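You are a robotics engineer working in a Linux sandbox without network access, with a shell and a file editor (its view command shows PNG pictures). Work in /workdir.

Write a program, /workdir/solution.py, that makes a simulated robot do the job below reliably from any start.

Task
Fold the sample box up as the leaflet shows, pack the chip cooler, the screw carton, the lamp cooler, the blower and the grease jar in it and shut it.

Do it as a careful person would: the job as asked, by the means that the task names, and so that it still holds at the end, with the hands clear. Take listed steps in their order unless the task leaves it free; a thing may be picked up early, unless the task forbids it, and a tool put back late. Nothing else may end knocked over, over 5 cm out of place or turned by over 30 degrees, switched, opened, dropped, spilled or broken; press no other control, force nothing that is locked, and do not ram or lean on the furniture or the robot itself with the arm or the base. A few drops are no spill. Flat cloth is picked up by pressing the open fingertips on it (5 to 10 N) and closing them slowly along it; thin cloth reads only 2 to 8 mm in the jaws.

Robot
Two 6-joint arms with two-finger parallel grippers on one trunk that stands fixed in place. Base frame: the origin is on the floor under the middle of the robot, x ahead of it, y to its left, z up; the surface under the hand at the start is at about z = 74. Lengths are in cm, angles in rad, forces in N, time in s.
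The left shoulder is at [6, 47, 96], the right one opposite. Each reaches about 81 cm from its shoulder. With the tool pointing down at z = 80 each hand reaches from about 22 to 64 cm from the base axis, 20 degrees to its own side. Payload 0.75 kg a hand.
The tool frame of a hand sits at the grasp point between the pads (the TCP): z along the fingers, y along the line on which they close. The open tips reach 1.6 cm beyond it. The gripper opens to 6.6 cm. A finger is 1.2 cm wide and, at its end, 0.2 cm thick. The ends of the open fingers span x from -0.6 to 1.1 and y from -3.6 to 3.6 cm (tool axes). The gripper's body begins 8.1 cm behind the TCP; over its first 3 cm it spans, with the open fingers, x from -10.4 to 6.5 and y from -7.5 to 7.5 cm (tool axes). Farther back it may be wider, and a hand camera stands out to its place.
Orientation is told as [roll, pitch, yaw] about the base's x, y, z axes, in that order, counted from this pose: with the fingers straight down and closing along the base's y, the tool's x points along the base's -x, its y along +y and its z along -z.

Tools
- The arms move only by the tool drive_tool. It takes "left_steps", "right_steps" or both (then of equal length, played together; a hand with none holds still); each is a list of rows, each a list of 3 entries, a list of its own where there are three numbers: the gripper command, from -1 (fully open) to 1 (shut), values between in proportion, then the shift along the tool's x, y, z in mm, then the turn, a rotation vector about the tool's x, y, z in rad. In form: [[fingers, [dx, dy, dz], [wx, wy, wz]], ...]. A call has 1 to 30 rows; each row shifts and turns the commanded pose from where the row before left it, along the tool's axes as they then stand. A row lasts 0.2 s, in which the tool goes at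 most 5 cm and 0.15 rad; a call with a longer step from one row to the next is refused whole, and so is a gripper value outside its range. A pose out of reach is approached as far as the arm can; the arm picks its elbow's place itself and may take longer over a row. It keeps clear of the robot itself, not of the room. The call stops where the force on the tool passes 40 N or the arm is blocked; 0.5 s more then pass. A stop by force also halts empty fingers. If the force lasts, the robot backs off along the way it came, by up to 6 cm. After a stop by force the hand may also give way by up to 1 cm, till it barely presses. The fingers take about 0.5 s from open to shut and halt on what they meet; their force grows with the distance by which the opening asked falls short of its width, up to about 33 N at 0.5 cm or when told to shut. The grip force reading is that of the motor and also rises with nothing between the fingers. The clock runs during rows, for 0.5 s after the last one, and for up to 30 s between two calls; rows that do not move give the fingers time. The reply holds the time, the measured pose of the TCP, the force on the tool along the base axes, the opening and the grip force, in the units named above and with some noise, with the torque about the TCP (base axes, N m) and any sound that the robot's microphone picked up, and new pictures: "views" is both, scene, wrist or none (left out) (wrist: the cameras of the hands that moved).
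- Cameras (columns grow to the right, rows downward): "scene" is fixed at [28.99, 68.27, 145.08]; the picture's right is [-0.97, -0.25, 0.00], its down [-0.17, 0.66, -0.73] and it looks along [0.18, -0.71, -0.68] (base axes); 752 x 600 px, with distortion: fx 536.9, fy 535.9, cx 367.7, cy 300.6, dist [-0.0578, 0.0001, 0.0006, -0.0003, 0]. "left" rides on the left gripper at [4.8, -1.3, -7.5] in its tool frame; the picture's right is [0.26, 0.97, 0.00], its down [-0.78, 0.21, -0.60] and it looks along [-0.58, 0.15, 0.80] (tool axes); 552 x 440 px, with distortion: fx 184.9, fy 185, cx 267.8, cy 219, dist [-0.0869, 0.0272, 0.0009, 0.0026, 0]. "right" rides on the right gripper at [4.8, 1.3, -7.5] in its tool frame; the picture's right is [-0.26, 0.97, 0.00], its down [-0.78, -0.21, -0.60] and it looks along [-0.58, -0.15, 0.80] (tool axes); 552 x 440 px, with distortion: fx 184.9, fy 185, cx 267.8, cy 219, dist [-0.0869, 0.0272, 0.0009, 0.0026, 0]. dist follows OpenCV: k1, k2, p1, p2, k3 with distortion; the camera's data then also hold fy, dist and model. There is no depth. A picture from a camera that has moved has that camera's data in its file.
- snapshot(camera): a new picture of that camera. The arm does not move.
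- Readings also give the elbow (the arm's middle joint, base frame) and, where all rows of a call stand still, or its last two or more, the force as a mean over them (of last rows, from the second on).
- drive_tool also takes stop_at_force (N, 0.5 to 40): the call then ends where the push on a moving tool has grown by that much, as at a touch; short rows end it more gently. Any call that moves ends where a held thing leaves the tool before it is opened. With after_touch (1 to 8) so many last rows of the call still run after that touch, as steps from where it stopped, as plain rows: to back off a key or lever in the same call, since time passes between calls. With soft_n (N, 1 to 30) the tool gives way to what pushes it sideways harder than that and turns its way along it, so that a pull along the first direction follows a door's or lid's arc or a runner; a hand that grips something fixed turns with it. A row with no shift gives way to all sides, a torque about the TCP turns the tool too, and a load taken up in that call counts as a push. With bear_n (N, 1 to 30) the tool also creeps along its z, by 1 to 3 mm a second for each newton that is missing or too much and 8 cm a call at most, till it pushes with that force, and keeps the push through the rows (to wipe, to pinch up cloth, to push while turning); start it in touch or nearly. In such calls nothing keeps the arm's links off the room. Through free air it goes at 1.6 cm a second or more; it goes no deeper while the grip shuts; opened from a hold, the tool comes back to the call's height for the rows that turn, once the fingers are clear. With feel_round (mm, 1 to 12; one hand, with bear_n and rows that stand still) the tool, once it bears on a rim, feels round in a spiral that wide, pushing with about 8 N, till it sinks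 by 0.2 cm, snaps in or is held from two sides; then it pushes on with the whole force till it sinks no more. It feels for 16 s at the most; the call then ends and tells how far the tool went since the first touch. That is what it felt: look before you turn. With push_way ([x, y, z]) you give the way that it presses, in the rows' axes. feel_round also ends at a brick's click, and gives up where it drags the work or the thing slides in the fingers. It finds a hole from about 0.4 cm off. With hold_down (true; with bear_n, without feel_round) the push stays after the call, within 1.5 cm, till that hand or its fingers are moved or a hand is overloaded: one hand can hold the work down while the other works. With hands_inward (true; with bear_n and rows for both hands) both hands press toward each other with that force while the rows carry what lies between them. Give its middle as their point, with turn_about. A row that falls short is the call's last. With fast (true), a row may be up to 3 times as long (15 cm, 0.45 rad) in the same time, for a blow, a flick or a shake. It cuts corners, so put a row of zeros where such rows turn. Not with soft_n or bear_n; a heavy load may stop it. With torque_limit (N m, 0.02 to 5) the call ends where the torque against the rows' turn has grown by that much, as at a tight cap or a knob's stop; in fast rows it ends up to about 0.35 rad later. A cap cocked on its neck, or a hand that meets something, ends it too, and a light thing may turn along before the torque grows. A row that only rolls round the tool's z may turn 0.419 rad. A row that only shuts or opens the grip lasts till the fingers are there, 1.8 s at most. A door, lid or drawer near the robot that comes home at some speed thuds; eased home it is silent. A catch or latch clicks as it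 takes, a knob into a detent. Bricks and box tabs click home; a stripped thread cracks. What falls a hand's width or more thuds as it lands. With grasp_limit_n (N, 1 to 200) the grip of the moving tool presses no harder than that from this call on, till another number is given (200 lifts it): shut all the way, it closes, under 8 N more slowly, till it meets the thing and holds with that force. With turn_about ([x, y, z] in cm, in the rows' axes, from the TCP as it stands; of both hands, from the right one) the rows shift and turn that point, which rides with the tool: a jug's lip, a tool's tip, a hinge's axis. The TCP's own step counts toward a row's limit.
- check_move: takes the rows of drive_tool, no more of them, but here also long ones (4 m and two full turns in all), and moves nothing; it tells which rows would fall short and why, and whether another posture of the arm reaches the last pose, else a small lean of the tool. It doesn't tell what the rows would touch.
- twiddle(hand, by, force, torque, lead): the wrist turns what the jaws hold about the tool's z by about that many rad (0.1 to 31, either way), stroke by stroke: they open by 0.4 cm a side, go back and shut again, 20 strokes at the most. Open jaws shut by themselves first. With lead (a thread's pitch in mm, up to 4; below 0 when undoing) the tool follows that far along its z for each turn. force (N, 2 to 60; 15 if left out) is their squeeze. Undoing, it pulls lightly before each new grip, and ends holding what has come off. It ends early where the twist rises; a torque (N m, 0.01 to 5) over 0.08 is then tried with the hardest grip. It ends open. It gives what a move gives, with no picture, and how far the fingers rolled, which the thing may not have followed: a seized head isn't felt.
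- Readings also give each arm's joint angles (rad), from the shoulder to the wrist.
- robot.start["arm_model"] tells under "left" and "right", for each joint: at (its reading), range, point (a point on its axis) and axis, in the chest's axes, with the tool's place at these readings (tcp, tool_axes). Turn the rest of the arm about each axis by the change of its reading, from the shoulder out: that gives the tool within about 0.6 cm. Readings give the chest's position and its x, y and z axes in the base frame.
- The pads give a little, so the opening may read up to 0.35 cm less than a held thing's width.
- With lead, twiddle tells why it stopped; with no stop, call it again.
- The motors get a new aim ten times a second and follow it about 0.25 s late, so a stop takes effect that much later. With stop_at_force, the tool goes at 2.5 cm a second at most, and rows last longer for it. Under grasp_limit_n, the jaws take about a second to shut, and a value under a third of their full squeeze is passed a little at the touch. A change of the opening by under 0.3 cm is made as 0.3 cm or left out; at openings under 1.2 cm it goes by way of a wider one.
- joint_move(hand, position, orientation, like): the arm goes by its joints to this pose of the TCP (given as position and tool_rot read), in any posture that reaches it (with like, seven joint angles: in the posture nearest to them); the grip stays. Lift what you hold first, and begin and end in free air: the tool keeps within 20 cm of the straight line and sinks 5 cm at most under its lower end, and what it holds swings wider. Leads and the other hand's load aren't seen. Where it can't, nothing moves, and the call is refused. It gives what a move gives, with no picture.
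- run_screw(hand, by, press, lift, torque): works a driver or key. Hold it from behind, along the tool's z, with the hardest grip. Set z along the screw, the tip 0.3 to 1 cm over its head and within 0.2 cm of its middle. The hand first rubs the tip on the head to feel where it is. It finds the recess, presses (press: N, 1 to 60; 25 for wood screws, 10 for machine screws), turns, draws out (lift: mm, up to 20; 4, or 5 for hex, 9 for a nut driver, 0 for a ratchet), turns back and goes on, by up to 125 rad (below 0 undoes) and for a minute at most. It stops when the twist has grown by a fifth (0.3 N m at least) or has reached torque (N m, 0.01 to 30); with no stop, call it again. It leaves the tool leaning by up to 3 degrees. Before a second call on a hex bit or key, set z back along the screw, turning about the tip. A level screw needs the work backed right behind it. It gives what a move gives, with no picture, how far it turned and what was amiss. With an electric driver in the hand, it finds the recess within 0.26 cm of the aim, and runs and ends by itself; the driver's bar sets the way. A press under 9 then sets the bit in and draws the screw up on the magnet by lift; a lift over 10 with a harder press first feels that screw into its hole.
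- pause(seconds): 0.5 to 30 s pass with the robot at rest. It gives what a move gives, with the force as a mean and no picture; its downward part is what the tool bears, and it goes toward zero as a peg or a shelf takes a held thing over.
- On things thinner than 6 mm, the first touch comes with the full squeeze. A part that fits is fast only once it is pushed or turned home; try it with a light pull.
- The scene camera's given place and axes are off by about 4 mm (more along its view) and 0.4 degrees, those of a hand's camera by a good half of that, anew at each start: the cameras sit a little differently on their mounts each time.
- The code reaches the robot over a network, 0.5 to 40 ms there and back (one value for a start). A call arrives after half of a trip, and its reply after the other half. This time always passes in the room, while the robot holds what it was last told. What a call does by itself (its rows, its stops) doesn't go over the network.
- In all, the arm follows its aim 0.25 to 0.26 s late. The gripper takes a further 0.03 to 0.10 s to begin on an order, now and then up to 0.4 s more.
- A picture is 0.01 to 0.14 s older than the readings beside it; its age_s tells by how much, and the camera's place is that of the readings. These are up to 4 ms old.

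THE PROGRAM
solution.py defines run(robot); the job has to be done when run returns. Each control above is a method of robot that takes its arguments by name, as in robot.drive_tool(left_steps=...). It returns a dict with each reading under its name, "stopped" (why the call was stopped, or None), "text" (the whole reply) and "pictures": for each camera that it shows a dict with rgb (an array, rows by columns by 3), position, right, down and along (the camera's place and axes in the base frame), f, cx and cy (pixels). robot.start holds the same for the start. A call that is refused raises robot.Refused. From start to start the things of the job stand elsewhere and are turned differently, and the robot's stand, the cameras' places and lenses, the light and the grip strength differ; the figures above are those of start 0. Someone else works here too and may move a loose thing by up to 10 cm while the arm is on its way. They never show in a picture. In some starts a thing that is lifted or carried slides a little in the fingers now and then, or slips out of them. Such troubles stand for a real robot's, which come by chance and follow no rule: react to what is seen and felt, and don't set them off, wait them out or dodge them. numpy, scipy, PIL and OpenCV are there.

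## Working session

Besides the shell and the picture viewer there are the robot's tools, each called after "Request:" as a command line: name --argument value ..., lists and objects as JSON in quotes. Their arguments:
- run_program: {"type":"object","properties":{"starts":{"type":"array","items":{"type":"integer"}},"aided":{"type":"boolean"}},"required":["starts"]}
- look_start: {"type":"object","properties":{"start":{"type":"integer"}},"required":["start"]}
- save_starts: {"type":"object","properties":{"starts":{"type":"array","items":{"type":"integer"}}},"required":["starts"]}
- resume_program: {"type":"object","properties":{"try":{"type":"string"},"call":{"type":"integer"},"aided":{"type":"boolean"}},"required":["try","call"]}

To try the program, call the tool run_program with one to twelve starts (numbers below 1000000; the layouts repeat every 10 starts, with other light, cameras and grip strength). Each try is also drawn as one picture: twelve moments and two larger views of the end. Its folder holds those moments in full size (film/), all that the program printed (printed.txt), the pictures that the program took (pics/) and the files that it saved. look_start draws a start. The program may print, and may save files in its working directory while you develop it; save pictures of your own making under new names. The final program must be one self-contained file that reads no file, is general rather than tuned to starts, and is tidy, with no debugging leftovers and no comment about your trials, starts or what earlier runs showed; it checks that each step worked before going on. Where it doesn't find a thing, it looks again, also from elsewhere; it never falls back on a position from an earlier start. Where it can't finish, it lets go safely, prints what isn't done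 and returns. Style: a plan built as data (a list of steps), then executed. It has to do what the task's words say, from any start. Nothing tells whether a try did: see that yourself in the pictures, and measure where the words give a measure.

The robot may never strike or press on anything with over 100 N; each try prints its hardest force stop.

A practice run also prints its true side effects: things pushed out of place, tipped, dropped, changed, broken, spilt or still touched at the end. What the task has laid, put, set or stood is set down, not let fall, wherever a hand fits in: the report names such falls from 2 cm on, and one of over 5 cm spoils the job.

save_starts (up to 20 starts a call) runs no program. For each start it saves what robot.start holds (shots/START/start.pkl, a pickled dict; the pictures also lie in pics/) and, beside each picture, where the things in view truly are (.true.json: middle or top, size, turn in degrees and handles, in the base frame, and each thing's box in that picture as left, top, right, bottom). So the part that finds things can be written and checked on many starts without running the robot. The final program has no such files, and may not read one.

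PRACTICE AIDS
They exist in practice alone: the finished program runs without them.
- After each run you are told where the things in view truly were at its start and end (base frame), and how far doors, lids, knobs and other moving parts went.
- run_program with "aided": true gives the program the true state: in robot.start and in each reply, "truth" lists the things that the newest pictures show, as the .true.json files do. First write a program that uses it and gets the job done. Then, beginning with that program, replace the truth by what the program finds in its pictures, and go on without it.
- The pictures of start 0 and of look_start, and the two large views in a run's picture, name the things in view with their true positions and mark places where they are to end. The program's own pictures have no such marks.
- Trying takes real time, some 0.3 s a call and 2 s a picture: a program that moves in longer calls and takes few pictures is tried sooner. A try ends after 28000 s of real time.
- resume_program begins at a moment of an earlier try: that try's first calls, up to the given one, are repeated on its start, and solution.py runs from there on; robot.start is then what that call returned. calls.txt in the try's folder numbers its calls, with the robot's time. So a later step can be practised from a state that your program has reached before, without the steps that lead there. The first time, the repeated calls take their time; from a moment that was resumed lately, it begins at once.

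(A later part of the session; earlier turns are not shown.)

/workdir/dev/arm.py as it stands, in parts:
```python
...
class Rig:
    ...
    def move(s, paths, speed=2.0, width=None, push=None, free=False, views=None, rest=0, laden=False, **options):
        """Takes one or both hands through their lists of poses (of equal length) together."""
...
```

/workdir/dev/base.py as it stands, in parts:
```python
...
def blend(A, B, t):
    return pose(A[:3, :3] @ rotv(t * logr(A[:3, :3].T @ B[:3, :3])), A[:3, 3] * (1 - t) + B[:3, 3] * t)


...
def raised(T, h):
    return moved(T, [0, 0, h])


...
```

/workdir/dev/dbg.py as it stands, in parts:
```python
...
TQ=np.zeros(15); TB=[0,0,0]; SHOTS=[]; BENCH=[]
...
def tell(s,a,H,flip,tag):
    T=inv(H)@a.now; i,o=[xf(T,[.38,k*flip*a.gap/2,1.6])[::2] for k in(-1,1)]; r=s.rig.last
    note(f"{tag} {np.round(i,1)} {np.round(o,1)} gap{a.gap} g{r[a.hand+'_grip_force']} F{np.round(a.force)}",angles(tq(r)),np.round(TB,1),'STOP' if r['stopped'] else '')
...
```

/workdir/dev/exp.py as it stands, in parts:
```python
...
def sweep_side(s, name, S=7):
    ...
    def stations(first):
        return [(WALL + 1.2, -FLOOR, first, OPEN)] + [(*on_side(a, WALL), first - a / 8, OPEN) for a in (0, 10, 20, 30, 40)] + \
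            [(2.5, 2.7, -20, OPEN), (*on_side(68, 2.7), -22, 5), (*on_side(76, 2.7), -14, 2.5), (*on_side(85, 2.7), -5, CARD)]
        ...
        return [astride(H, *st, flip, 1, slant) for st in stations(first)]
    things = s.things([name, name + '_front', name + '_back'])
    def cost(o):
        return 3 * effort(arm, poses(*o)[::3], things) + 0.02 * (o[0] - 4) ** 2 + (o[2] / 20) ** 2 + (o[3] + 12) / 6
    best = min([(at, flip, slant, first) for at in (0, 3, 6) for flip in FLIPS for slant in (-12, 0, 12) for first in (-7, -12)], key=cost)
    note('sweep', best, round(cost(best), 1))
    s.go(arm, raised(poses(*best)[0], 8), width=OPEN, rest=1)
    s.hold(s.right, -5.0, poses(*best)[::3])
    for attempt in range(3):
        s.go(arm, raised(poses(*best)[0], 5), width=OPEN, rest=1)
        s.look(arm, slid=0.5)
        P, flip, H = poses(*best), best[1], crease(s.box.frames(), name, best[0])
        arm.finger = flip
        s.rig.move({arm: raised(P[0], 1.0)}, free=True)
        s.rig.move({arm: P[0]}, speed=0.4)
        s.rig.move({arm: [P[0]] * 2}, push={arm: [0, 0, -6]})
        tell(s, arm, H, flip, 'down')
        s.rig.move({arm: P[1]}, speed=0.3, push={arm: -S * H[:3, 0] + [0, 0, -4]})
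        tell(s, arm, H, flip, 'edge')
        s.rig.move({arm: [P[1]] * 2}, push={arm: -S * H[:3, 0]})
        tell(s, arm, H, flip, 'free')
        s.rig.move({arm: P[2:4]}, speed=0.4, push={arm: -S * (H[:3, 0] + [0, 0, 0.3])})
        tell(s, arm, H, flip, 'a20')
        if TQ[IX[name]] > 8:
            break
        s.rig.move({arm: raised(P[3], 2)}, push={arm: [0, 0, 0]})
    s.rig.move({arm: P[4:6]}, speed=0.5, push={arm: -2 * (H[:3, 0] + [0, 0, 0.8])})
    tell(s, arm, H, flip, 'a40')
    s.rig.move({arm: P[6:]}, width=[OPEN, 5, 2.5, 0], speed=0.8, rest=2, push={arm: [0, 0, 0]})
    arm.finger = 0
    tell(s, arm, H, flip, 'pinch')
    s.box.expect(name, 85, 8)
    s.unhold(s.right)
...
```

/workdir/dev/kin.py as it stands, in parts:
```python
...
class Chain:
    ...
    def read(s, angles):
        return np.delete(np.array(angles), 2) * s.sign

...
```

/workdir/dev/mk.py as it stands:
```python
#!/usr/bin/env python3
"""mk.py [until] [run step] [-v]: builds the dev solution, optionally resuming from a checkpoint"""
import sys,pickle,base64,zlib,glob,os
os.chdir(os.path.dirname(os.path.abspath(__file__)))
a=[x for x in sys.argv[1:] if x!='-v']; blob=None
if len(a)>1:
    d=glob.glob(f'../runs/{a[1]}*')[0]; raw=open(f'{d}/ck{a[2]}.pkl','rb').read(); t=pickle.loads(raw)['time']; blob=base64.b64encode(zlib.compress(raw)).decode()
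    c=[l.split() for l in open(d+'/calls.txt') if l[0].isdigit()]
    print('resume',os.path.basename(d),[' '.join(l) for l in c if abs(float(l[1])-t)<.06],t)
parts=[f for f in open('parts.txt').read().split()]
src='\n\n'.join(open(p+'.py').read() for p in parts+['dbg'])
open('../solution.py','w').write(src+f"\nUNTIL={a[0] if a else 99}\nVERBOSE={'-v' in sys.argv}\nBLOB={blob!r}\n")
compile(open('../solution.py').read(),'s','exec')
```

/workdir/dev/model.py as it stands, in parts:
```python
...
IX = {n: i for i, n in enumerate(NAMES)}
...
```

Request:
run_program --starts '[0,4,7]' --aided true

```text
start 0: the program ran to its end; ended at 214 s after 119 calls; force stops 0; side effects: none; picture: runs/081_start0/film.png
truly, at the start (base frame, cm): sample box middle [41.3, 3.5, 74.1], turned 4.0 degrees; chip cooler middle [34.8, -24.4, 75.2], turned -83.0 degrees; sample box inside top [41.3, 3.7, 74.3], turned 4.0 degrees; screw carton middle [39.9, -33.1, 75.1], turned -101.0 degrees; lamp cooler middle [47.6, -24.3, 75.2], turned -84.0 degrees; blower middle [55.8, -20.5, 75.0], turned -103.0 degrees; grease jar middle [53.2, -37.1, 75.4], turned -64.0 degrees; sample box left side middle [28.6, 2.6, 74.1], turned to 0.0 degrees (shut 90.0, open 0.0); sample box front wall middle [42.1, -7.7, 74.1], turned to -0.0 degrees (shut 90.0, open 0.0); sample box left front ear middle [29.4, -8.6, 74.1], turned to -0.0 degrees (shut 90.0, open 0.0); sample box back wall middle [40.6, 14.7, 74.1], turned to -0.0 degrees (shut 90.0, open 0.0); sample box left back ear middle [27.9, 13.8, 74.1], turned to 0.0 degrees (shut 90.0, open 0.0); sample box wall top middle [42.3, -10.6, 74.1], turned to -0.0 degrees (shut 90.0, open 0.0); sample box inner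 wall middle [42.5, -13.4, 74.1], turned to -0.0 degrees (shut 90.0, open 0.0); sample box right side middle [54.0, 4.4, 74.1], turned to 0.0 degrees (shut 90.0, open 0.0); sample box right front ear middle [54.8, -6.9, 74.1], turned to -0.0 degrees (shut 90.0, open 0.0)
truly, at the end (base frame, cm): sample box middle [42.4, 3.4, 74.2], turned 5.0 degrees; chip cooler middle [34.8, -24.4, 75.2], turned -83.0 degrees; sample box inside top [42.4, 3.5, 74.3], turned 5.0 degrees; screw carton middle [39.9, -33.1, 75.1], turned -101.0 degrees; lamp cooler middle [47.6, -24.3, 75.2], turned -84.0 degrees; blower middle [55.8, -20.5, 75.0], turned -103.0 degrees; grease jar middle [53.2, -37.1, 75.4], turned -64.0 degrees; sample box left back ear middle [28.9, 13.3, 75.2], turned to 13.4 degrees (shut 90.0, open 0.0); sample box left side middle [29.8, 2.2, 74.6], turned to 9.0 degrees (shut 90.0, open 0.0); sample box back wall middle [41.4, 14.5, 74.1], turned to -0.0 degrees (shut 90.0, open 0.0); sample box left lid wing middle [28.8, 24.5, 74.2], turned to 0.0 degrees (shut 90.0, open 0.0); sample box left front ear middle [30.8, -9.0, 74.6], turned to 0.0 degrees (shut 90.0, open 0.0); sample box lid middle [40.5, 25.2, 74.1], turned to 0.0 degrees (shut 90.0, open 0.0); sample box front wall middle [43.4, -7.8, 74.2], turned to 0.0 degrees (shut 90.0, open 0.0); sample box wall top middle [43.6, -10.7, 74.2], turned to 0.0 degrees (shut 90.0, open 0.0); sample box inner wall middle [43.9, -13.5, 74.2], turned to 0.0 degrees (shut 90.0, open 0.0)
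truly, parts that move: sample box left side turns from 90 (shut) to 0 (open) degrees: 0 at the start, -0.1 to 27.3 on the way, 9 at the end; sample box front wall turns from 90 (shut) to 0 (open) degrees: -0 at the start, -0 to -0 on the way, 0 at the end; sample box left front ear turns from 90 (shut) to 0 (open) degrees: -0 at the start, -0 to -0 on the way, 0 at the end; sample box back wall turns from 90 (shut) to 0 (open) degrees: -0 at the start, -0 to -0 on the way, -0 at the end; sample box left back ear turns from 90 (shut) to 0 (open) degrees: 0 at the start, 0 to 33.6 on the way, 13.4 at the end; sample box wall top turns from 90 (shut) to 0 (open) degrees: -0 at the start, -0 to -0 on the way, 0 at the end; sample box inner wall turns from 90 (shut) to 0 (open) degrees: -0 at the start, -0 to -0 on the way, 0 at the end; sample box right side turns from 90 (shut) to 0 (open) degrees: 0 at the start, 0 to 0 on the way, 0 at the end
FAILED the near side could not be lifted off the table

start 4: the program ran to its end; ended at 199 s after 116 calls; force stops 0; side effects: none; picture: runs/081_start4/film.png
truly, at the start (base frame, cm): sample box middle [41.3, 7.0, 74.1], turned -9.0 degrees; chip cooler middle [37.5, -23.6, 75.2], turned -95.0 degrees; sample box inside top [41.3, 7.2, 74.3], turned -9.0 degrees; screw carton middle [36.5, -35.3, 75.1], turned -85.0 degrees; lamp cooler middle [48.1, -20.3, 75.2], turned -67.0 degrees; blower middle [55.9, -26.2, 75.0], turned -68.0 degrees; grease jar middle [48.8, -33.4, 75.4], turned -93.0 degrees; sample box left side middle [28.7, 8.9, 74.1], turned to 0.0 degrees (shut 90.0, open 0.0); sample box front wall middle [39.6, -4.1, 74.1], turned to -0.0 degrees (shut 90.0, open 0.0);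 sample box left front ear middle [27.0, -2.2, 74.1], turned to -0.0 degrees (shut 90.0, open 0.0); sample box wall top middle [39.1, -7.0, 74.1], turned to -0.0 degrees (shut 90.0, open 0.0); sample box inner wall middle [38.7, -9.8, 74.1], turned to -0.0 degrees (shut 90.0, open 0.0); sample box back wall middle [43.0, 18.1, 74.1], turned to -0.0 degrees (shut 90.0, open 0.0); sample box left back ear middle [30.5, 20.0, 74.1], turned to 0.0 degrees (shut 90.0, open 0.0); sample box right side middle [53.9, 5.0, 74.1], turned to 0.0 degrees (shut 90.0, open 0.0); sample box right front ear middle [52.1, -6.1, 74.1], turned to -0.0 degrees (shut 90.0, open 0.0)
truly, at the end (base frame, cm): sample box middle [41.3, 6.7, 74.2], turned -9.0 degrees; chip cooler middle [37.5, -23.6, 75.2], turned -95.0 degrees; sample box inside top [41.3, 6.9, 74.3], turned -9.0 degrees; screw carton middle [36.5, -35.3, 75.1], turned -85.0 degrees; lamp cooler middle [48.1, -20.3, 75.2], turned -67.0 degrees; blower middle [55.9, -26.2, 75.0], turned -68.0 degrees; grease jar middle [48.8, -33.4, 75.4], turned -93.0 degrees; sample box left front ear middle [27.1, -2.5, 74.2], turned to 0.0 degrees (shut 90.0, open 0.0); sample box left side middle [28.7, 8.6, 74.2], turned to 0.0 degrees (shut 90.0, open 0.0); sample box front wall middle [39.7, -4.4, 74.2], turned to 0.0 degrees (shut 90.0, open 0.0); sample box wall top middle [39.2, -7.3, 74.2], turned to 0.0 degrees (shut 90.0, open 0.0); sample box inner wall middle [38.8, -10.1, 74.2], turned to 0.0 degrees (shut 90.0, open 0.0); sample box left back ear middle [30.4, 19.6, 74.2], turned to 0.0 degrees (shut 90.0, open 0.0); sample box back wall middle [43.0, 17.8, 74.1], turned to -0.0 degrees (shut 90.0, open 0.0); sample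 box right front ear middle [52.2, -6.3, 74.2], turned to 0.0 degrees (shut 90.0, open 0.0); sample box right side middle [53.9, 4.8, 74.2], turned to 0.0 degrees (shut 90.0, open 0.0)
truly, parts that move: sample box left side turns from 90 (shut) to 0 (open) degrees: 0 at the start, 0 to 0.5 on the way, 0 at the end; sample box front wall turns from 90 (shut) to 0 (open) degrees: -0 at the start, -0 to -0 on the way, 0 at the end; sample box left front ear turns from 90 (shut) to 0 (open) degrees: -0 at the start, -0 to -0 on the way, 0 at the end; sample box wall top turns from 90 (shut) to 0 (open) degrees: -0 at the start, -0 to -0 on the way, 0 at the end; sample box inner wall turns from 90 (shut) to 0 (open) degrees: -0 at the start, -0 to -0 on the way, 0 at the end; sample box back wall turns from 90 (shut) to 0 (open) degrees: -0 at the start, -0 to 0.1 on the way, -0 at the end; sample box left back ear turns from 90 (shut) to 0 (open) degrees: 0 at the start, 0 to 0.5 on the way, 0 at the end; sample box right side turns from 90 (shut) to 0 (open) degrees: 0 at the start, 0 to 0 on the way, 0 at the end
FAILED the near side could not be lifted off the table

start 7: the program ran to its end; ended at 173 s after 79 calls; force stops 0; side effects: sample box back is still touched; sample box left back ear is still touched; picture: runs/081_start7/film.png
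truly, at the start (base frame, cm): sample box middle [47.7, 5.3, 74.1], turned -3.0 degrees; chip cooler middle [38.0, -20.7, 75.2], turned -107.0 degrees; sample box inside top [47.7, 5.5, 74.3], turned -3.0 degrees; screw carton middle [40.5, -32.7, 75.1], turned -101.0 degrees; lamp cooler middle [49.4, -21.7, 75.2], turned -74.0 degrees; blower middle [57.9, -20.9, 75.0], turned -125.0 degrees; grease jar middle [64.0, -30.4, 75.4], turned -112.0 degrees; sample box left side middle [35.0, 6.0, 74.1], turned to 0.0 degrees (shut 90.0, open 0.0); sample box left back ear middle [35.6, 17.2, 74.1], turned to 0.0 degrees (shut 90.0, open 0.0); sample box left front ear middle [34.4, -5.2, 74.1], turned to -0.0 degrees (shut 90.0, open 0.0); sample box back wall middle [48.3, 16.5, 74.1], turned to -0.0 degrees (shut 90.0, open 0.0); sample box front wall middle [47.1, -5.9, 74.1], turned to -0.0 degrees (shut 90.0, open 0.0); sample box left lid wing middle [37.3, 28.2, 74.1], turned to 0.0 degrees (shut 90.0, open 0.0); sample box wall top middle [46.9, -8.8, 74.1], turned to -0.0 degrees (shut 90.0, open 0.0); sample box inner wall middle [46.8, -11.6, 74.1], turned to -0.0 degrees (shut 90.0, open 0.0); sample box lid middle [48.9, 27.2, 74.1], turned to 0.0 degrees (shut 90.0, open 0.0)
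truly, at the end (base frame, cm): sample box middle [48.8, 5.4, 79.7], turned -2.0 degrees; chip cooler middle [38.0, -20.7, 75.2], turned -107.0 degrees; screw carton middle [40.5, -32.7, 75.1], turned -101.0 degrees; lamp cooler middle [49.4, -21.7, 75.2], turned -74.0 degrees; blower middle [57.9, -20.9, 75.0], turned -125.0 degrees; grease jar middle [64.0, -30.4, 75.4], turned -112.0 degrees; sample box left back ear middle [36.9, 16.8, 83.1], turned to 10.4 degrees (shut 90.0, open 0.0); sample box left side middle [36.3, 5.8, 81.9], turned to 5.5 degrees (shut 90.0, open 0.0); sample box left lid wing middle [38.1, 28.0, 82.0], turned to 0.0 degrees (shut 90.0, open 0.0); sample box back wall middle [49.3, 16.6, 80.2], turned to -3.6 degrees (shut 90.0, open 0.0); sample box lid middle [49.6, 27.3, 80.1], turned to -0.6 degrees (shut 90.0, open 0.0); sample box lid flap middle [50.0, 37.5, 80.0], turned to 0.0 degrees (shut 90.0, open 0.0); sample box front wall middle [48.3, -5.8, 79.0], turned to 0.0 degrees (shut 90.0, open 0.0); sample box right back ear middle [61.8, 16.1, 78.4], turned to 1.2 degrees (shut 90.0, open 0.0); sample box right lid wing middle [61.2, 27.2, 78.2], turned to 0.0 degrees (shut 90.0, open 0.0); sample box wall top middle [48.2, -8.7, 78.8], turned to -0.0 degrees (shut 90.0, open 0.0)
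truly, parts that move: sample box left side turns from 90 (shut) to 0 (open) degrees: 0 at the start, -0.1 to 28.7 on the way, 5.5 at the end; sample box left back ear turns from 90 (shut) to 0 (open) degrees: 0 at the start, 0 to 35.2 on the way, 10.4 at the end; sample box left front ear turns from 90 (shut) to 0 (open) degrees: -0 at the start, -0 to -0 on the way, -0 at the end; sample box back wall turns from 90 (shut) to 0 (open) degrees: -0 at the start, -3.6 to 1.3 on the way, -3.6 at the end; sample box front wall turns from 90 (shut) to 0 (open) degrees: -0 at the start, -0 to -0 on the way, 0 at the end; sample box left lid wing turns from 90 (shut) to 0 (open) degrees: 0 at the start, 0 to 0 on the way, 0 at the end; sample box wall top turns from 90 (shut) to 0 (open) degrees: -0 at the start, -0 to -0 on the way, -0 at the end; sample box inner wall turns from 90 (shut) to 0 (open) degrees: -0 at the start, -0 to -0 on the way, -0 at the end
```

```bash
cd /workdir/dev; for k in 0 4 7; do ./n 081_start$k | grep -v "look#"; done
```

```text
/workdir/runs/081_start0
0 == 0 survey
105 survey [8, 8] True
105 == 1 find_goods
107 == 2 lift_side near 10
107 stance near 6.5 -1 1.4
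120 pin u-1.7 [-1.7 0.1] [4.8 -0.8] gap6.56 g6.6 F[-3. 1. 21.] [41.4 3.5 4.] 
122 lift [25.7 12. 6.4] [-1.4 0.2] [3.9 1.3] gap5.4 g1.4 F[0. 3. 14.] [41.4 3.5 4.] 
124 lift [51.1 32. 6.] [-0.4 0.2] [2.3 1.9] gap3.12 g0.0 F[-7. 10. 9.] [41.3 3.5 4.] 
129 stance near_back -12.5 1 0.1
144 pin u-0.9 [-0.8 0.] [5.6 -0.3] gap6.44 g5.4 F[-1. 1. 22.] [41.7 3.4 4.] 
145 lift [18.3 13.7 6.4] [-0.1 0.1] [4.8 1.3] gap5.04 g1.4 F[-4. 4. 11.] nB1 [41.7 3.5 4.] 
149 stance near_back -12.5 1 0.2
161 pin u-0.9 [-0.6 0.] [5.7 -0.3] gap6.32 g8.0 F[-1. 2. 26.] [41.8 3.3 5.] 
163 lift [17.9 13.7 6.3] [-0.3 0.1] [5.5 1.5] gap5.92 g4.6 F[-6. 8. 16.] nB17 [41.8 3.4 5.] 
165 lift [36.7 31.2 6.1] [-0. 0.1] [4.7 3.1] gap5.56 g6.6 F[-6. 12. 16.] nB34 [41.8 3.4 5.] 
170 stance near 10.4 -1 0.2
184 pin u-1.9 [-1.8 0.1] [4.7 -0.3] gap6.52 g8.9 F[-5. 4. 22.] nB11 [41.8 3.4 5.] 
186 lift [24.7 14.5 6.4] [-1.8 0.1] [4.5 1.7] gap6.44 g5.9 F[-5. 4. 15.] n14 nB30 [41.8 3.4 5.] 
188 lift [47.5 32. 6.] [-0.7 0.2] [3.6 3.] gap5.2 g4.5 F[-6. 3. 15.] n25 nB33 [42. 3.4 5.] 
193 stance near 6.5 -1 0.4
205 pin u-1.7 [-1.7 0.1] [4.8 -0.2] gap6.56 g8.2 F[-1. -2. 23.] n8 nB13 [42.5 3.3 5.] 
206 lift [30.7 14.5 6.3] [-1.7 0.1] [4.6 1.7] gap6.44 g5.5 F[-5. 7. 15.] n27 nB13 [42.4 3.3 5.] 
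210 lift [53.1 32. 5.9] [-0.4 0.2] [2. 1.7] gap2.84 g0.1 F[1. 0. 8.] n9 nB13 [42.4 3.4 5.] 
/workdir/runs/081_start4
0 == 0 survey
95 survey [8, 8] True
95 == 1 find_goods
97 == 2 lift_side near 10
97 stance near -6.5 1 5.8
111 pin u-1.7 [-1.7 0.1] [4.8 -0.8] gap6.55 g7.1 F[-2. -0. 20.] [41.3 7. -9.] 
113 lift [25.7 12. 6.4] [-1.3 0.2] [4. 1.3] gap5.4 g0.0 F[-1. 3. 14.] [41.3 7. -9.] 
116 lift [51. 32. 6.] [0.4 0.2] [1.7 1.] gap1.54 g0.1 F[-3. 6. 7.] [41.2 7. -9.] 
121 stance near_back -12.5 1 0.1
136 pin u-0.9 [-0.5 0.1] [5.6 -0.2] gap6.17 g3.4 F[2. 0. 23.] [41.4 6.7 -8.] 
138 lift [18.4 14.5 6.1] [0.3 0.1] [4.6 1.2] gap4.43 g0.2 F[-5. 5. 7.] [41.3 6.9 -9.] 
142 stance near_back -12.5 1 0.0
154 pin u-0.9 [-0.7 0.] [5.7 -0.3] gap6.44 g5.6 F[4. -1. 22.] [41.4 6.6 -8.] 
155 lift [18.3 13.7 6.4] [0.1 0.1] [5.1 1.3] gap5.17 g1.0 F[-5. 4. 10.] [41.3 6.8 -8.] 
160 stance near_back -12.5 1 0.0
171 pin u-0.9 [-0.5 0.] [5.7 -0.2] gap6.19 g5.4 F[2. 3. 25.] [41.4 6.6 -8.] 
173 lift [17.8 13.7 6.1] [0.5 0.1] [4.9 1.1] gap4.45 g1.4 F[-2. 1. 9.] [41.3 6.9 -9.] 
177 stance near -6.5 1 6.2
192 pin u-1.7 [-1.7 0.1] [4.8 -0.8] gap6.55 g8.9 F[-3. 2. 21.] [41.3 6.7 -9.] 
194 lift [26.7 12. 6.3] [-1.1 0.1] [3.8 1.2] gap5.04 g0.8 F[-2. 6. 14.] [41.3 6.7 -9.] 
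/workdir/runs/081_start7
0 == 0 survey
114 survey [8, 8] True
114 == 1 find_goods
116 == 2 lift_side near 10
116 stance near_back -12.5 -1 0.1
134 pin u-0.9 [-0.6 0.2] [5.9 -0.1] gap6.5 g5.4 F[-4. 6. 26.] [47.7 5.3 -3.] 
136 lift [18.4 13.7 6.4] [-0.7 0.2] [5.5 1.7] gap6.35 g3.4 F[-6. 7. 17.] nB18 [47.7 5.3 -3.] 
138 lift [36.8 30.3 6.3] [-0.3 0.3] [4.7 3.3] gap5.85 g3.5 F[-4. 10. 17.] nB35 [47.7 5.3 -3.] 
143 stance near 10.4 1 0.4
164 pin u-1.9 [-1.4 0.1] [5. -0.1] gap6.42 g6.9 F[-8. 4. 31.] nB14 [47.7 5.3 -3.] 
165 lift [22.8 14.5 6.3] [-1.4 0.2] [4.6 1.7] gap6.2 g7.2 F[-7. 5. 16.] n14 nB26 [47.7 5.3 -3.] 
167 lift [45.2 32. 6.] [-1. 0.3] [3.7 3.2] gap5.6 g3.8 F[-12. 7. 17.] n29 nB34 fB1 K1 [47.7 5.3 -3.] 
```

```bash
cd /workdir/dev; cp /tmp/exp_sweep.py exp.py; python3 - <<'E'
s=open('exp.py').read()
s=s.replace("for attempt in range(3):","for S in (8,12,16,20):")
s=s.replace("push={arm: [0, 0, -6]}","push={arm: [0, 0, -5]}").replace("WALL + 1.2","WALL + 0.8")
s=s.replace("""        s.rig.move({arm: P[2:4]}, speed=0.4, push={arm: -S * (H[:3, 0] + [0, 0, 0.3])})
""","""        s.rig.move({arm: blend(P[1],P[2],.5)}, speed=0.2, push={arm: -S * (H[:3, 0] + [0, 0, 0.05])})
        tell(s, arm, H, flip, 'a5')
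        s.rig.move({arm: P[2]}, speed=0.2, push={arm: -S * (H[:3, 0] + [0, 0, 0.1])})
        tell(s, arm, H, flip, 'a10')
        s.rig.move({arm: P[3]}, speed=0.4, push={arm: -S * (H[:3, 0] + [0, 0, 0.25])})
""")
open('exp.py','w').write(s)
E
./mk.py 3 077_start7 2
```

```text
resume 077_start7 ['47 115.0 s drive_tool'] 115.0
```

Request:
resume_program --try "077_start7" --call 47 --aided true

```text
start 7: the program ran to its end; ended at 146 s after 24 calls; force stops 0; side effects: none; picture: runs/082_start7/film.png
truly, at the start (base frame, cm): sample box middle [47.7, 5.3, 74.1], turned -3.0 degrees; chip cooler middle [38.0, -20.7, 75.2], turned -107.0 degrees; sample box inside top [47.7, 5.5, 74.3], turned -3.0 degrees; screw carton middle [40.5, -32.7, 75.1], turned -101.0 degrees; lamp cooler middle [49.4, -21.7, 75.2], turned -74.0 degrees; blower middle [57.9, -20.9, 75.0], turned -125.0 degrees; grease jar middle [64.0, -30.4, 75.4], turned -112.0 degrees; sample box left side middle [35.0, 6.0, 74.1], turned to 0.0 degrees (shut 90.0, open 0.0); sample box left back ear middle [35.6, 17.2, 74.1], turned to 0.0 degrees (shut 90.0, open 0.0); sample box left front ear middle [34.4, -5.2, 74.1], turned to -0.0 degrees (shut 90.0, open 0.0); sample box back wall middle [48.3, 16.5, 74.1], turned to -0.0 degrees (shut 90.0, open 0.0); sample box front wall middle [47.1, -5.9, 74.1], turned to -0.0 degrees (shut 90.0, open 0.0); sample box left lid wing middle [37.3, 28.2, 74.1], turned to 0.0 degrees (shut 90.0, open 0.0); sample box wall top middle [46.9, -8.8, 74.1], turned to -0.0 degrees (shut 90.0, open 0.0); sample box inner wall middle [46.8, -11.6, 74.1], turned to -0.0 degrees (shut 90.0, open 0.0); sample box lid middle [48.9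, 27.2, 74.1], turned to 0.0 degrees (shut 90.0, open 0.0)
truly, at the end (base frame, cm): sample box middle [47.8, 5.3, 74.2], turned -3.0 degrees; chip cooler middle [38.0, -20.7, 75.2], turned -107.0 degrees; sample box inside top [47.8, 5.5, 74.3], turned -3.0 degrees; screw carton middle [40.5, -32.7, 75.1], turned -101.0 degrees; lamp cooler middle [49.4, -21.7, 75.2], turned -74.0 degrees; blower middle [57.9, -20.9, 75.0], turned -125.0 degrees; grease jar middle [64.0, -30.4, 75.4], turned -112.0 degrees; sample box left side middle [35.1, 6.1, 74.2], turned to 0.0 degrees (shut 90.0, open 0.0); sample box left back ear middle [35.7, 17.2, 74.2], turned to 0.0 degrees (shut 90.0, open 0.0); sample box front wall middle [47.1, -5.9, 74.2], turned to 0.0 degrees (shut 90.0, open 0.0); sample box wall top middle [46.9, -8.8, 74.2], turned to -0.0 degrees (shut 90.0, open 0.0); sample box back wall middle [48.4, 16.5, 74.2], turned to -0.0 degrees (shut 90.0, open 0.0); sample box left front ear middle [34.4, -5.2, 74.2], turned to 0.0 degrees (shut 90.0, open 0.0); sample box inner wall middle [46.8, -11.6, 74.2], turned to -0.0 degrees (shut 90.0, open 0.0); sample box right front ear middle [59.8, -6.6, 74.2], turned to 0.0 degrees (shut 90.0, open 0.0); sample box right side middle [60.5, 4.6, 74.2], turned to 0.0 degrees (shut 90.0, open 0.0)
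truly, parts that move: sample box left side turns from 90 (shut) to 0 (open) degrees: 0 at the start, 0 to 12.5 on the way, 0 at the end; sample box left back ear turns from 90 (shut) to 0 (open) degrees: 0 at the start, 0 to 0 on the way, 0 at the end; sample box left front ear turns from 90 (shut) to 0 (open) degrees: -0 at the start, -0 to -0 on the way, 0 at the end; sample box back wall turns from 90 (shut) to 0 (open) degrees: -0 at the start, -0 to -0 on the way, -0 at the end; sample box front wall turns from 90 (shut) to 0 (open) degrees: -0 at the start, -0 to -0 on the way, 0 at the end; sample box left lid wing turns from 90 (shut) to 0 (open) degrees: 0 at the start, 0 to 0 on the way, 0 at the end; sample box wall top turns from 90 (shut) to 0 (open) degrees: -0 at the start, -0 to -0 on the way, -0 at the end; sample box inner wall turns from 90 (shut) to 0 (open) degrees: -0 at the start, -0 to -0 on the way, -0 at the end
```

```bash
cd /workdir/dev; ./n
```

```text
/workdir/runs/082_start7
115 == 2 sweep_side near
115 sweep (3, -1, 0, -12) 0.0
120 hold right 1.5 tilt 34
126 look#0 524 0.89 [48. 5.3 -3.] | d[0.3 0. 0.] 
130 held r tip[1. -5. 0.4] err[0. -0. -0.] gap0.0 g25.0 F[3. -0. 22.] [47.7 5.3 -3.] 
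131 look#1 484 0.99 [48.1 5.3 -3.] | d[0.4 0. -0.] 
134 down [-0.4 1.3] [6. -0.1] gap6.6 g0.0 F[-3. 3. 12.] [47.7 5.3 -3.] 
136 edge [-1.3 1.3] [5.1 -0.1] gap6.6 g0.3 F[-19. 16. 9.] [47.7 5.3 -3.] 
136 free [-1.4 1.3] [5.1 -0.1] gap6.6 g0.2 F[-14. 10. 7.] [47.7 5.3 -3.] 
138 a5 [-1.3 1.5] [5.1 0.1] gap6.6 g0.3 F[0. -12. -8.] n2 [47.7 5.3 -3.] 
139 a10 [-1.4 1.8] [5.1 0.3] gap6.6 g1.1 F[2. -14. -9.] n4 [47.7 5.3 -3.] 
140 a20 [-1.5 2.6] [4.9 1.1] gap6.6 g0.4 F[2. -14. -12.] n12 [47.8 5.3 -3.] 
141 a40 [-2.6 5.1] [3.7 3.2] gap6.6 g0.0 F[2. -2. -8.] [47.8 5.3 -3.] 
144 pinch [0.2 2.7] [0.2 2.7] gap0.0 g25.2 F[-9. 12. 3.] [47.8 5.3 -3.] 
```

```bash
cd /workdir/dev; python3 - <<'E'
s=open('exp.py').read()
a=s.index("        s.rig.move({arm: blend(P[1],P[2],.5)}"); b=s.index("    s.rig.move({arm: P[6:]}")
s=s[:a]+"""        s.rig.move({arm: P[2:4]}, speed=0.4, push={arm: -S * (H[:3, 0] + [0, 0, 0.3])})
        tell(s, arm, H, flip, f'S{S} a20')
        s.rig.move({arm: P[4]}, speed=0.4, push={arm: -0.8 * S * (H[:3, 0] + [0, 0, 0.5])})
        tell(s, arm, H, flip, 'a30')
        if TQ[IX[name]] > 18:
            break
        s.rig.move({arm: raised(P[4], 2)}, push={arm: [0, 0, 0]})
    s.rig.move({arm: P[5]}, speed=0.5, push={arm: -4 * (H[:3, 0] + [0, 0, 0.8])})
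    tell(s, arm, H, flip, 'a40')
"""+s[b:]
s=s.replace("(8,12,16,20)","(6,9,12,16)").replace("        tell(s, arm, H, flip, 'down')\n","").replace("        tell(s, arm, H, flip, 'edge')\n","")
open('exp.py','w').write(s)
E
./mk.py 3
```

```text
(no output)
```

Request:
run_program --starts '[2,5,6,7]' --aided true

```text
start 2: the program ran to its end; ended at 168 s after 101 calls; force stops 0; side effects: none; picture: runs/083_start2/film.png
truly, at the start (base frame, cm): sample box middle [45.5, 3.9, 74.1], turned 0.0 degrees; chip cooler middle [34.9, -27.6, 75.2], turned -71.0 degrees; sample box inside top [45.5, 4.0, 74.3], turned 0.0 degrees; screw carton middle [46.1, -31.2, 75.1], turned -122.0 degrees; lamp cooler middle [48.9, -22.2, 75.2], turned -76.0 degrees; blower middle [59.6, -18.5, 75.0], turned -126.0 degrees; grease jar middle [57.7, -33.8, 75.4], turned -109.0 degrees; sample box left side middle [32.8, 3.9, 74.1], turned to 0.0 degrees (shut 90.0, open 0.0); sample box left back ear middle [32.9, 15.1, 74.1], turned to 0.0 degrees (shut 90.0, open 0.0); sample box left front ear middle [32.8, -7.4, 74.1], turned to -0.0 degrees (shut 90.0, open 0.0); sample box back wall middle [45.6, 15.1, 74.1], turned to -0.0 degrees (shut 90.0, open 0.0); sample box front wall middle [45.5, -7.4, 74.1], turned to -0.0 degrees (shut 90.0, open 0.0); sample box wall top middle [45.5, -10.3, 74.1], turned to -0.0 degrees (shut 90.0, open 0.0); sample box inner wall middle [45.5, -13.1, 74.1], turned to -0.0 degrees (shut 90.0, open 0.0); sample box left lid wing middle [33.9, 26.1, 74.1], turned to 0.0 degrees (shut 90.0, open 0.0); sample box right side middle [58.2, 3.8, 74.1], turned to 0.0 degrees (shut 90.0, open 0.0)
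truly, at the end (base frame, cm): sample box middle [47.1, 3.7, 74.2], turned -7.0 degrees; chip cooler middle [34.9, -27.6, 75.2], turned -71.0 degrees; sample box inside top [47.1, 3.9, 74.3], turned -7.0 degrees; screw carton middle [46.1, -31.2, 75.1], turned -122.0 degrees; lamp cooler middle [48.9, -22.2, 75.2], turned -76.0 degrees; blower middle [59.6, -18.5, 75.0], turned -126.0 degrees; grease jar middle [57.7, -33.8, 75.4], turned -109.0 degrees; sample box left side middle [34.5, 5.2, 74.2], turned to 0.0 degrees (shut 90.0, open 0.0); sample box left back ear middle [35.8, 16.3, 74.2], turned to 0.0 degrees (shut 90.0, open 0.0); sample box front wall middle [45.8, -7.4, 74.2], turned to 0.0 degrees (shut 90.0, open 0.0); sample box wall top middle [45.5, -10.3, 74.2], turned to -0.0 degrees (shut 90.0, open 0.0); sample box left front ear middle [33.2, -6.0, 74.2], turned to 0.0 degrees (shut 90.0, open 0.0); sample box inner wall middle [45.2, -13.1, 74.2], turned to -0.0 degrees (shut 90.0, open 0.0); sample box back wall middle [48.4, 14.9, 74.1], turned to -0.0 degrees (shut 90.0, open 0.0); sample box right front ear middle [58.4, -8.9, 74.2], turned to 0.0 degrees (shut 90.0, open 0.0); sample box right side middle [59.7, 2.3, 74.2], turned to 0.0 degrees (shut 90.0, open 0.0)
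truly, parts that move: sample box left side turns from 90 (shut) to 0 (open) degrees: 0 at the start, 0 to 10 on the way, 0 at the end; sample box left back ear turns from 90 (shut) to 0 (open) degrees: 0 at the start, 0 to 0 on the way, 0 at the end; sample box left front ear turns from 90 (shut) to 0 (open) degrees: -0 at the start, -0 to -0 on the way, 0 at the end; sample box back wall turns from 90 (shut) to 0 (open) degrees: -0 at the start, -0 to -0 on the way, -0 at the end; sample box front wall turns from 90 (shut) to 0 (open) degrees: -0 at the start, -0 to -0 on the way, 0 at the end; sample box wall top turns from 90 (shut) to 0 (open) degrees: -0 at the start, -0 to -0 on the way, -0 at the end; sample box inner wall turns from 90 (shut) to 0 (open) degrees: -0 at the start, -0 to -0 on the way, -0 at the end; sample box left lid wing turns from 90 (shut) to 0 (open) degrees: 0 at the start, 0 to 0 on the way, 0 at the end

start 5: the program ran to its end; ended at 164 s after 105 calls; force stops 0; side effects: none; picture: runs/083_start5/film.png
truly, at the start (base frame, cm): sample box middle [44.3, 5.5, 74.1], turned -1.0 degrees; chip cooler middle [40.8, -25.3, 75.2], turned -91.0 degrees; sample box inside top [44.3, 5.7, 74.3], turned -1.0 degrees; screw carton middle [49.3, -33.8, 75.1], turned -88.0 degrees; lamp cooler middle [49.5, -19.9, 75.2], turned -71.0 degrees; blower middle [60.0, -19.5, 75.0], turned -92.0 degrees; grease jar middle [48.3, -26.9, 75.4], turned -87.0 degrees; sample box left side middle [31.6, 5.6, 74.1], turned to 0.0 degrees (shut 90.0, open 0.0); sample box left front ear middle [31.5, -5.6, 74.1], turned to -0.0 degrees (shut 90.0, open 0.0); sample box left back ear middle [31.8, 16.8, 74.1], turned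 to 0.0 degrees (shut 90.0, open 0.0); sample box inner wall middle [44.1, -11.5, 74.1], turned to -0.0 degrees (shut 90.0, open 0.0); sample box front wall middle [44.2, -5.7, 74.1], turned to -0.0 degrees (shut 90.0, open 0.0); sample box back wall middle [44.5, 16.7, 74.1], turned to -0.0 degrees (shut 90.0, open 0.0); sample box wall top middle [44.2, -8.6, 74.1], turned to -0.0 degrees (shut 90.0, open 0.0); sample box right side middle [57.0, 5.3, 74.1], turned to 0.0 degrees (shut 90.0, open 0.0); sample box left lid wing middle [32.9, 27.9, 74.1], turned to 0.0 degrees (shut 90.0, open 0.0)
truly, at the end (base frame, cm): sample box middle [45.5, 5.3, 74.2], turned -4.0 degrees; chip cooler middle [40.8, -25.3, 75.2], turned -91.0 degrees; sample box inside top [45.5, 5.5, 74.3], turned -4.0 degrees; screw carton middle [49.3, -33.8, 75.1], turned -88.0 degrees; lamp cooler middle [49.5, -19.9, 75.2], turned -71.0 degrees; blower middle [60.0, -19.5, 75.0], turned -92.0 degrees; grease jar middle [48.3, -26.9, 75.4], turned -87.0 degrees; sample box left side middle [32.8, 6.1, 74.2], turned to 0.6 degrees (shut 90.0, open 0.0); sample box left back ear middle [33.6, 17.3, 74.2], turned to 0.0 degrees (shut 90.0, open 0.0); sample box front wall middle [44.7, -5.9, 74.2], turned to 0.0 degrees (shut 90.0, open 0.0); sample box wall top middle [44.5, -8.8, 74.2], turned to -0.0 degrees (shut 90.0, open 0.0); sample box left front ear middle [32.0, -5.1, 74.2], turned to 0.0 degrees (shut 90.0, open 0.0); sample box inner wall middle [44.3, -11.6, 74.2], turned to -0.0 degrees (shut 90.0, open 0.0); sample box back wall middle [46.2, 16.5, 74.2], turned to -0.0 degrees (shut 90.0, open 0.0); sample box right front ear middle [57.4, -6.8, 74.2], turned to 0.0 degrees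 (shut 90.0, open 0.0); sample box right side middle [58.2, 4.4, 74.2], turned to 0.0 degrees (shut 90.0, open 0.0)
truly, parts that move: sample box left side turns from 90 (shut) to 0 (open) degrees: 0 at the start, 0 to 0.7 on the way, 0.6 at the end; sample box left front ear turns from 90 (shut) to 0 (open) degrees: -0 at the start, -0 to -0 on the way, 0 at the end; sample box left back ear turns from 90 (shut) to 0 (open) degrees: 0 at the start, 0 to 0 on the way, 0 at the end; sample box inner wall turns from 90 (shut) to 0 (open) degrees: -0 at the start, -0 to -0 on the way, -0 at the end; sample box front wall turns from 90 (shut) to 0 (open) degrees: -0 at the start, -0 to -0 on the way, 0 at the end; sample box back wall turns from 90 (shut) to 0 (open) degrees: -0 at the start, -0 to -0 on the way, -0 at the end; sample box wall top turns from 90 (shut) to 0 (open) degrees: -0 at the start, -0 to -0 on the way, -0 at the end; sample box right side turns from 90 (shut) to 0 (open) degrees: 0 at the start, 0 to 0 on the way, 0 at the end

start 6: the program ran to its end; ended at 166 s after 100 calls; force stops 0; side effects: none; picture: runs/083_start6/film.png
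truly, at the start (base frame, cm): sample box middle [46.0, 6.7, 74.1], turned -11.0 degrees; chip cooler middle [38.1, -25.0, 75.2], turned -96.0 degrees; sample box inside top [46.1, 6.9, 74.3], turned -11.0 degrees; screw carton middle [50.5, -34.7, 75.1], turned -117.0 degrees; lamp cooler middle [48.2, -24.3, 75.2], turned -84.0 degrees; blower middle [61.3, -17.0, 75.0], turned -97.0 degrees; grease jar middle [57.6, -36.2, 75.4], turned -120.0 degrees; sample box left side middle [33.6, 9.2, 74.1], turned to 0.0 degrees (shut 90.0, open 0.0); sample box left front ear middle [31.4, -1.8, 74.1], turned to -0.0 degrees (shut 90.0, open 0.0); sample box front wall middle [43.8, -4.3, 74.1], turned to -0.0 degrees (shut 90.0, open 0.0); sample box wall top middle [43.3, -7.1, 74.1], turned to -0.0 degrees (shut 90.0, open 0.0); sample box inner wall middle [42.7, -9.9, 74.1], turned to -0.0 degrees (shut 90.0, open 0.0); sample box left back ear middle [35.8, 20.2, 74.1], turned to 0.0 degrees (shut 90.0, open 0.0); sample box back wall middle [48.3, 17.7, 74.1], turned to -0.0 degrees (shut 90.0, open 0.0); sample box right side middle [58.5, 4.2, 74.1], turned to 0.0 degrees (shut 90.0, open 0.0); sample box right front ear middle [56.3, -6.8, 74.1], turned to -0.0 degrees (shut 90.0, open 0.0)
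truly, at the end (base frame, cm): sample box middle [46.9, 6.4, 74.2], turned -14.0 degrees; chip cooler middle [38.1, -25.0, 75.2], turned -96.0 degrees; sample box inside top [46.9, 6.6, 74.3], turned -14.0 degrees; screw carton middle [50.5, -34.7, 75.1], turned -117.0 degrees; lamp cooler middle [48.2, -24.3, 75.2], turned -84.0 degrees; blower middle [61.3, -17.0, 75.0], turned -97.0 degrees; grease jar middle [57.6, -36.2, 75.4], turned -120.0 degrees; sample box left side middle [34.5, 9.5, 74.2], turned to 0.0 degrees (shut 90.0, open 0.0); sample box left back ear middle [37.3, 20.3, 74.2], turned to 0.0 degrees (shut 90.0, open 0.0); sample box front wall middle [44.2, -4.5, 74.2], turned to 0.0 degrees (shut 90.0, open 0.0); sample box wall top middle [43.5, -7.3, 74.2], turned to -0.0 degrees (shut 90.0, open 0.0); sample box back wall middle [49.6, 17.3, 74.2], turned to 0.0 degrees (shut 90.0, open 0.0); sample box inner wall middle [42.8, -10.0, 74.2], turned to -0.0 degrees (shut 90.0, open 0.0); sample box left front ear middle [31.8, -1.4, 74.2], turned to 0.0 degrees (shut 90.0, open 0.0); sample box right front ear middle [56.5, -7.6, 74.2], turned to 0.0 degrees (shut 90.0, open 0.0); sample box right side middle [59.2, 3.4, 74.2], turned to 0.0 degrees (shut 90.0, open 0.0)
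truly, parts that move: sample box left side turns from 90 (shut) to 0 (open) degrees: 0 at the start, 0 to 12.2 on the way, 0 at the end; sample box left front ear turns from 90 (shut) to 0 (open) degrees: -0 at the start, -0 to -0 on the way, 0 at the end; sample box front wall turns from 90 (shut) to 0 (open) degrees: -0 at the start, -0 to -0 on the way, 0 at the end; sample box wall top turns from 90 (shut) to 0 (open) degrees: -0 at the start, -0 to -0 on the way, -0 at the end; sample box inner wall turns from 90 (shut) to 0 (open) degrees: -0 at the start, -0 to -0 on the way, -0 at the end; sample box left back ear turns from 90 (shut) to 0 (open) degrees: 0 at the start, 0 to 0 on the way, 0 at the end; sample box back wall turns from 90 (shut) to 0 (open) degrees: -0 at the start, -0 to -0 on the way, 0 at the end; sample box right side turns from 90 (shut) to 0 (open) degrees: 0 at the start, 0 to 0 on the way, 0 at the end

start 7: the program ran to its end; ended at 175 s after 102 calls; force stops 0; side effects: none; picture: runs/083_start7/film.png
truly, at the start (base frame, cm): sample box middle [47.7, 5.3, 74.1], turned -3.0 degrees; chip cooler middle [38.0, -20.7, 75.2], turned -107.0 degrees; sample box inside top [47.7, 5.5, 74.3], turned -3.0 degrees; screw carton middle [40.5, -32.7, 75.1], turned -101.0 degrees; lamp cooler middle [49.4, -21.7, 75.2], turned -74.0 degrees; blower middle [57.9, -20.9, 75.0], turned -125.0 degrees; grease jar middle [64.0, -30.4, 75.4], turned -112.0 degrees; sample box left side middle [35.0, 6.0, 74.1], turned to 0.0 degrees (shut 90.0, open 0.0); sample box left back ear middle [35.6, 17.2, 74.1], turned to 0.0 degrees (shut 90.0, open 0.0); sample box left front ear middle [34.4, -5.2, 74.1], turned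 to -0.0 degrees (shut 90.0, open 0.0); sample box back wall middle [48.3, 16.5, 74.1], turned to -0.0 degrees (shut 90.0, open 0.0); sample box front wall middle [47.1, -5.9, 74.1], turned to -0.0 degrees (shut 90.0, open 0.0); sample box left lid wing middle [37.3, 28.2, 74.1], turned to 0.0 degrees (shut 90.0, open 0.0); sample box wall top middle [46.9, -8.8, 74.1], turned to -0.0 degrees (shut 90.0, open 0.0); sample box inner wall middle [46.8, -11.6, 74.1], turned to -0.0 degrees (shut 90.0, open 0.0); sample box lid middle [48.9, 27.2, 74.1], turned to 0.0 degrees (shut 90.0, open 0.0)
truly, at the end (base frame, cm): sample box middle [48.9, 5.1, 74.1], turned -7.0 degrees; chip cooler middle [38.0, -20.7, 75.2], turned -107.0 degrees; sample box inside top [48.9, 5.3, 74.3], turned -7.0 degrees; screw carton middle [40.5, -32.7, 75.1], turned -101.0 degrees; lamp cooler middle [49.4, -21.7, 75.2], turned -74.0 degrees; blower middle [57.9, -20.9, 75.0], turned -125.0 degrees; grease jar middle [64.0, -30.4, 75.4], turned -112.0 degrees; sample box left side middle [36.3, 6.7, 74.2], turned to 0.1 degrees (shut 90.0, open 0.0); sample box left back ear middle [37.7, 17.8, 74.2], turned to 0.0 degrees (shut 90.0, open 0.0); sample box front wall middle [47.5, -6.0, 74.2], turned to 0.0 degrees (shut 90.0, open 0.0); sample box wall top middle [47.1, -8.9, 74.2], turned to -0.0 degrees (shut 90.0, open 0.0); sample box left front ear middle [34.9, -4.5, 74.2], turned to 0.0 degrees (shut 90.0, open 0.0); sample box inner wall middle [46.8, -11.7, 74.2], turned to -0.0 degrees (shut 90.0, open 0.0); sample box back wall middle [50.3, 16.3, 74.1], turned to -0.0 degrees (shut 90.0, open 0.0); sample box right front ear middle [60.1, -7.6, 74.2], turned to 0.0 degrees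 (shut 90.0, open 0.0); sample box right side middle [61.5, 3.5, 74.2], turned to 0.0 degrees (shut 90.0, open 0.0)
truly, parts that move: sample box left side turns from 90 (shut) to 0 (open) degrees: 0 at the start, 0 to 11.3 on the way, 0.1 at the end; sample box left back ear turns from 90 (shut) to 0 (open) degrees: 0 at the start, 0 to 0 on the way, 0 at the end; sample box left front ear turns from 90 (shut) to 0 (open) degrees: -0 at the start, -0 to -0 on the way, 0 at the end; sample box back wall turns from 90 (shut) to 0 (open) degrees: -0 at the start, -0 to -0 on the way, -0 at the end; sample box front wall turns from 90 (shut) to 0 (open) degrees: -0 at the start, -0 to -0 on the way, 0 at the end; sample box left lid wing turns from 90 (shut) to 0 (open) degrees: 0 at the start, 0 to 0 on the way, 0 at the end; sample box wall top turns from 90 (shut) to 0 (open) degrees: -0 at the start, -0 to -0 on the way, -0 at the end; sample box inner wall turns from 90 (shut) to 0 (open) degrees: -0 at the start, -0 to -0 on the way, -0 at the end
```

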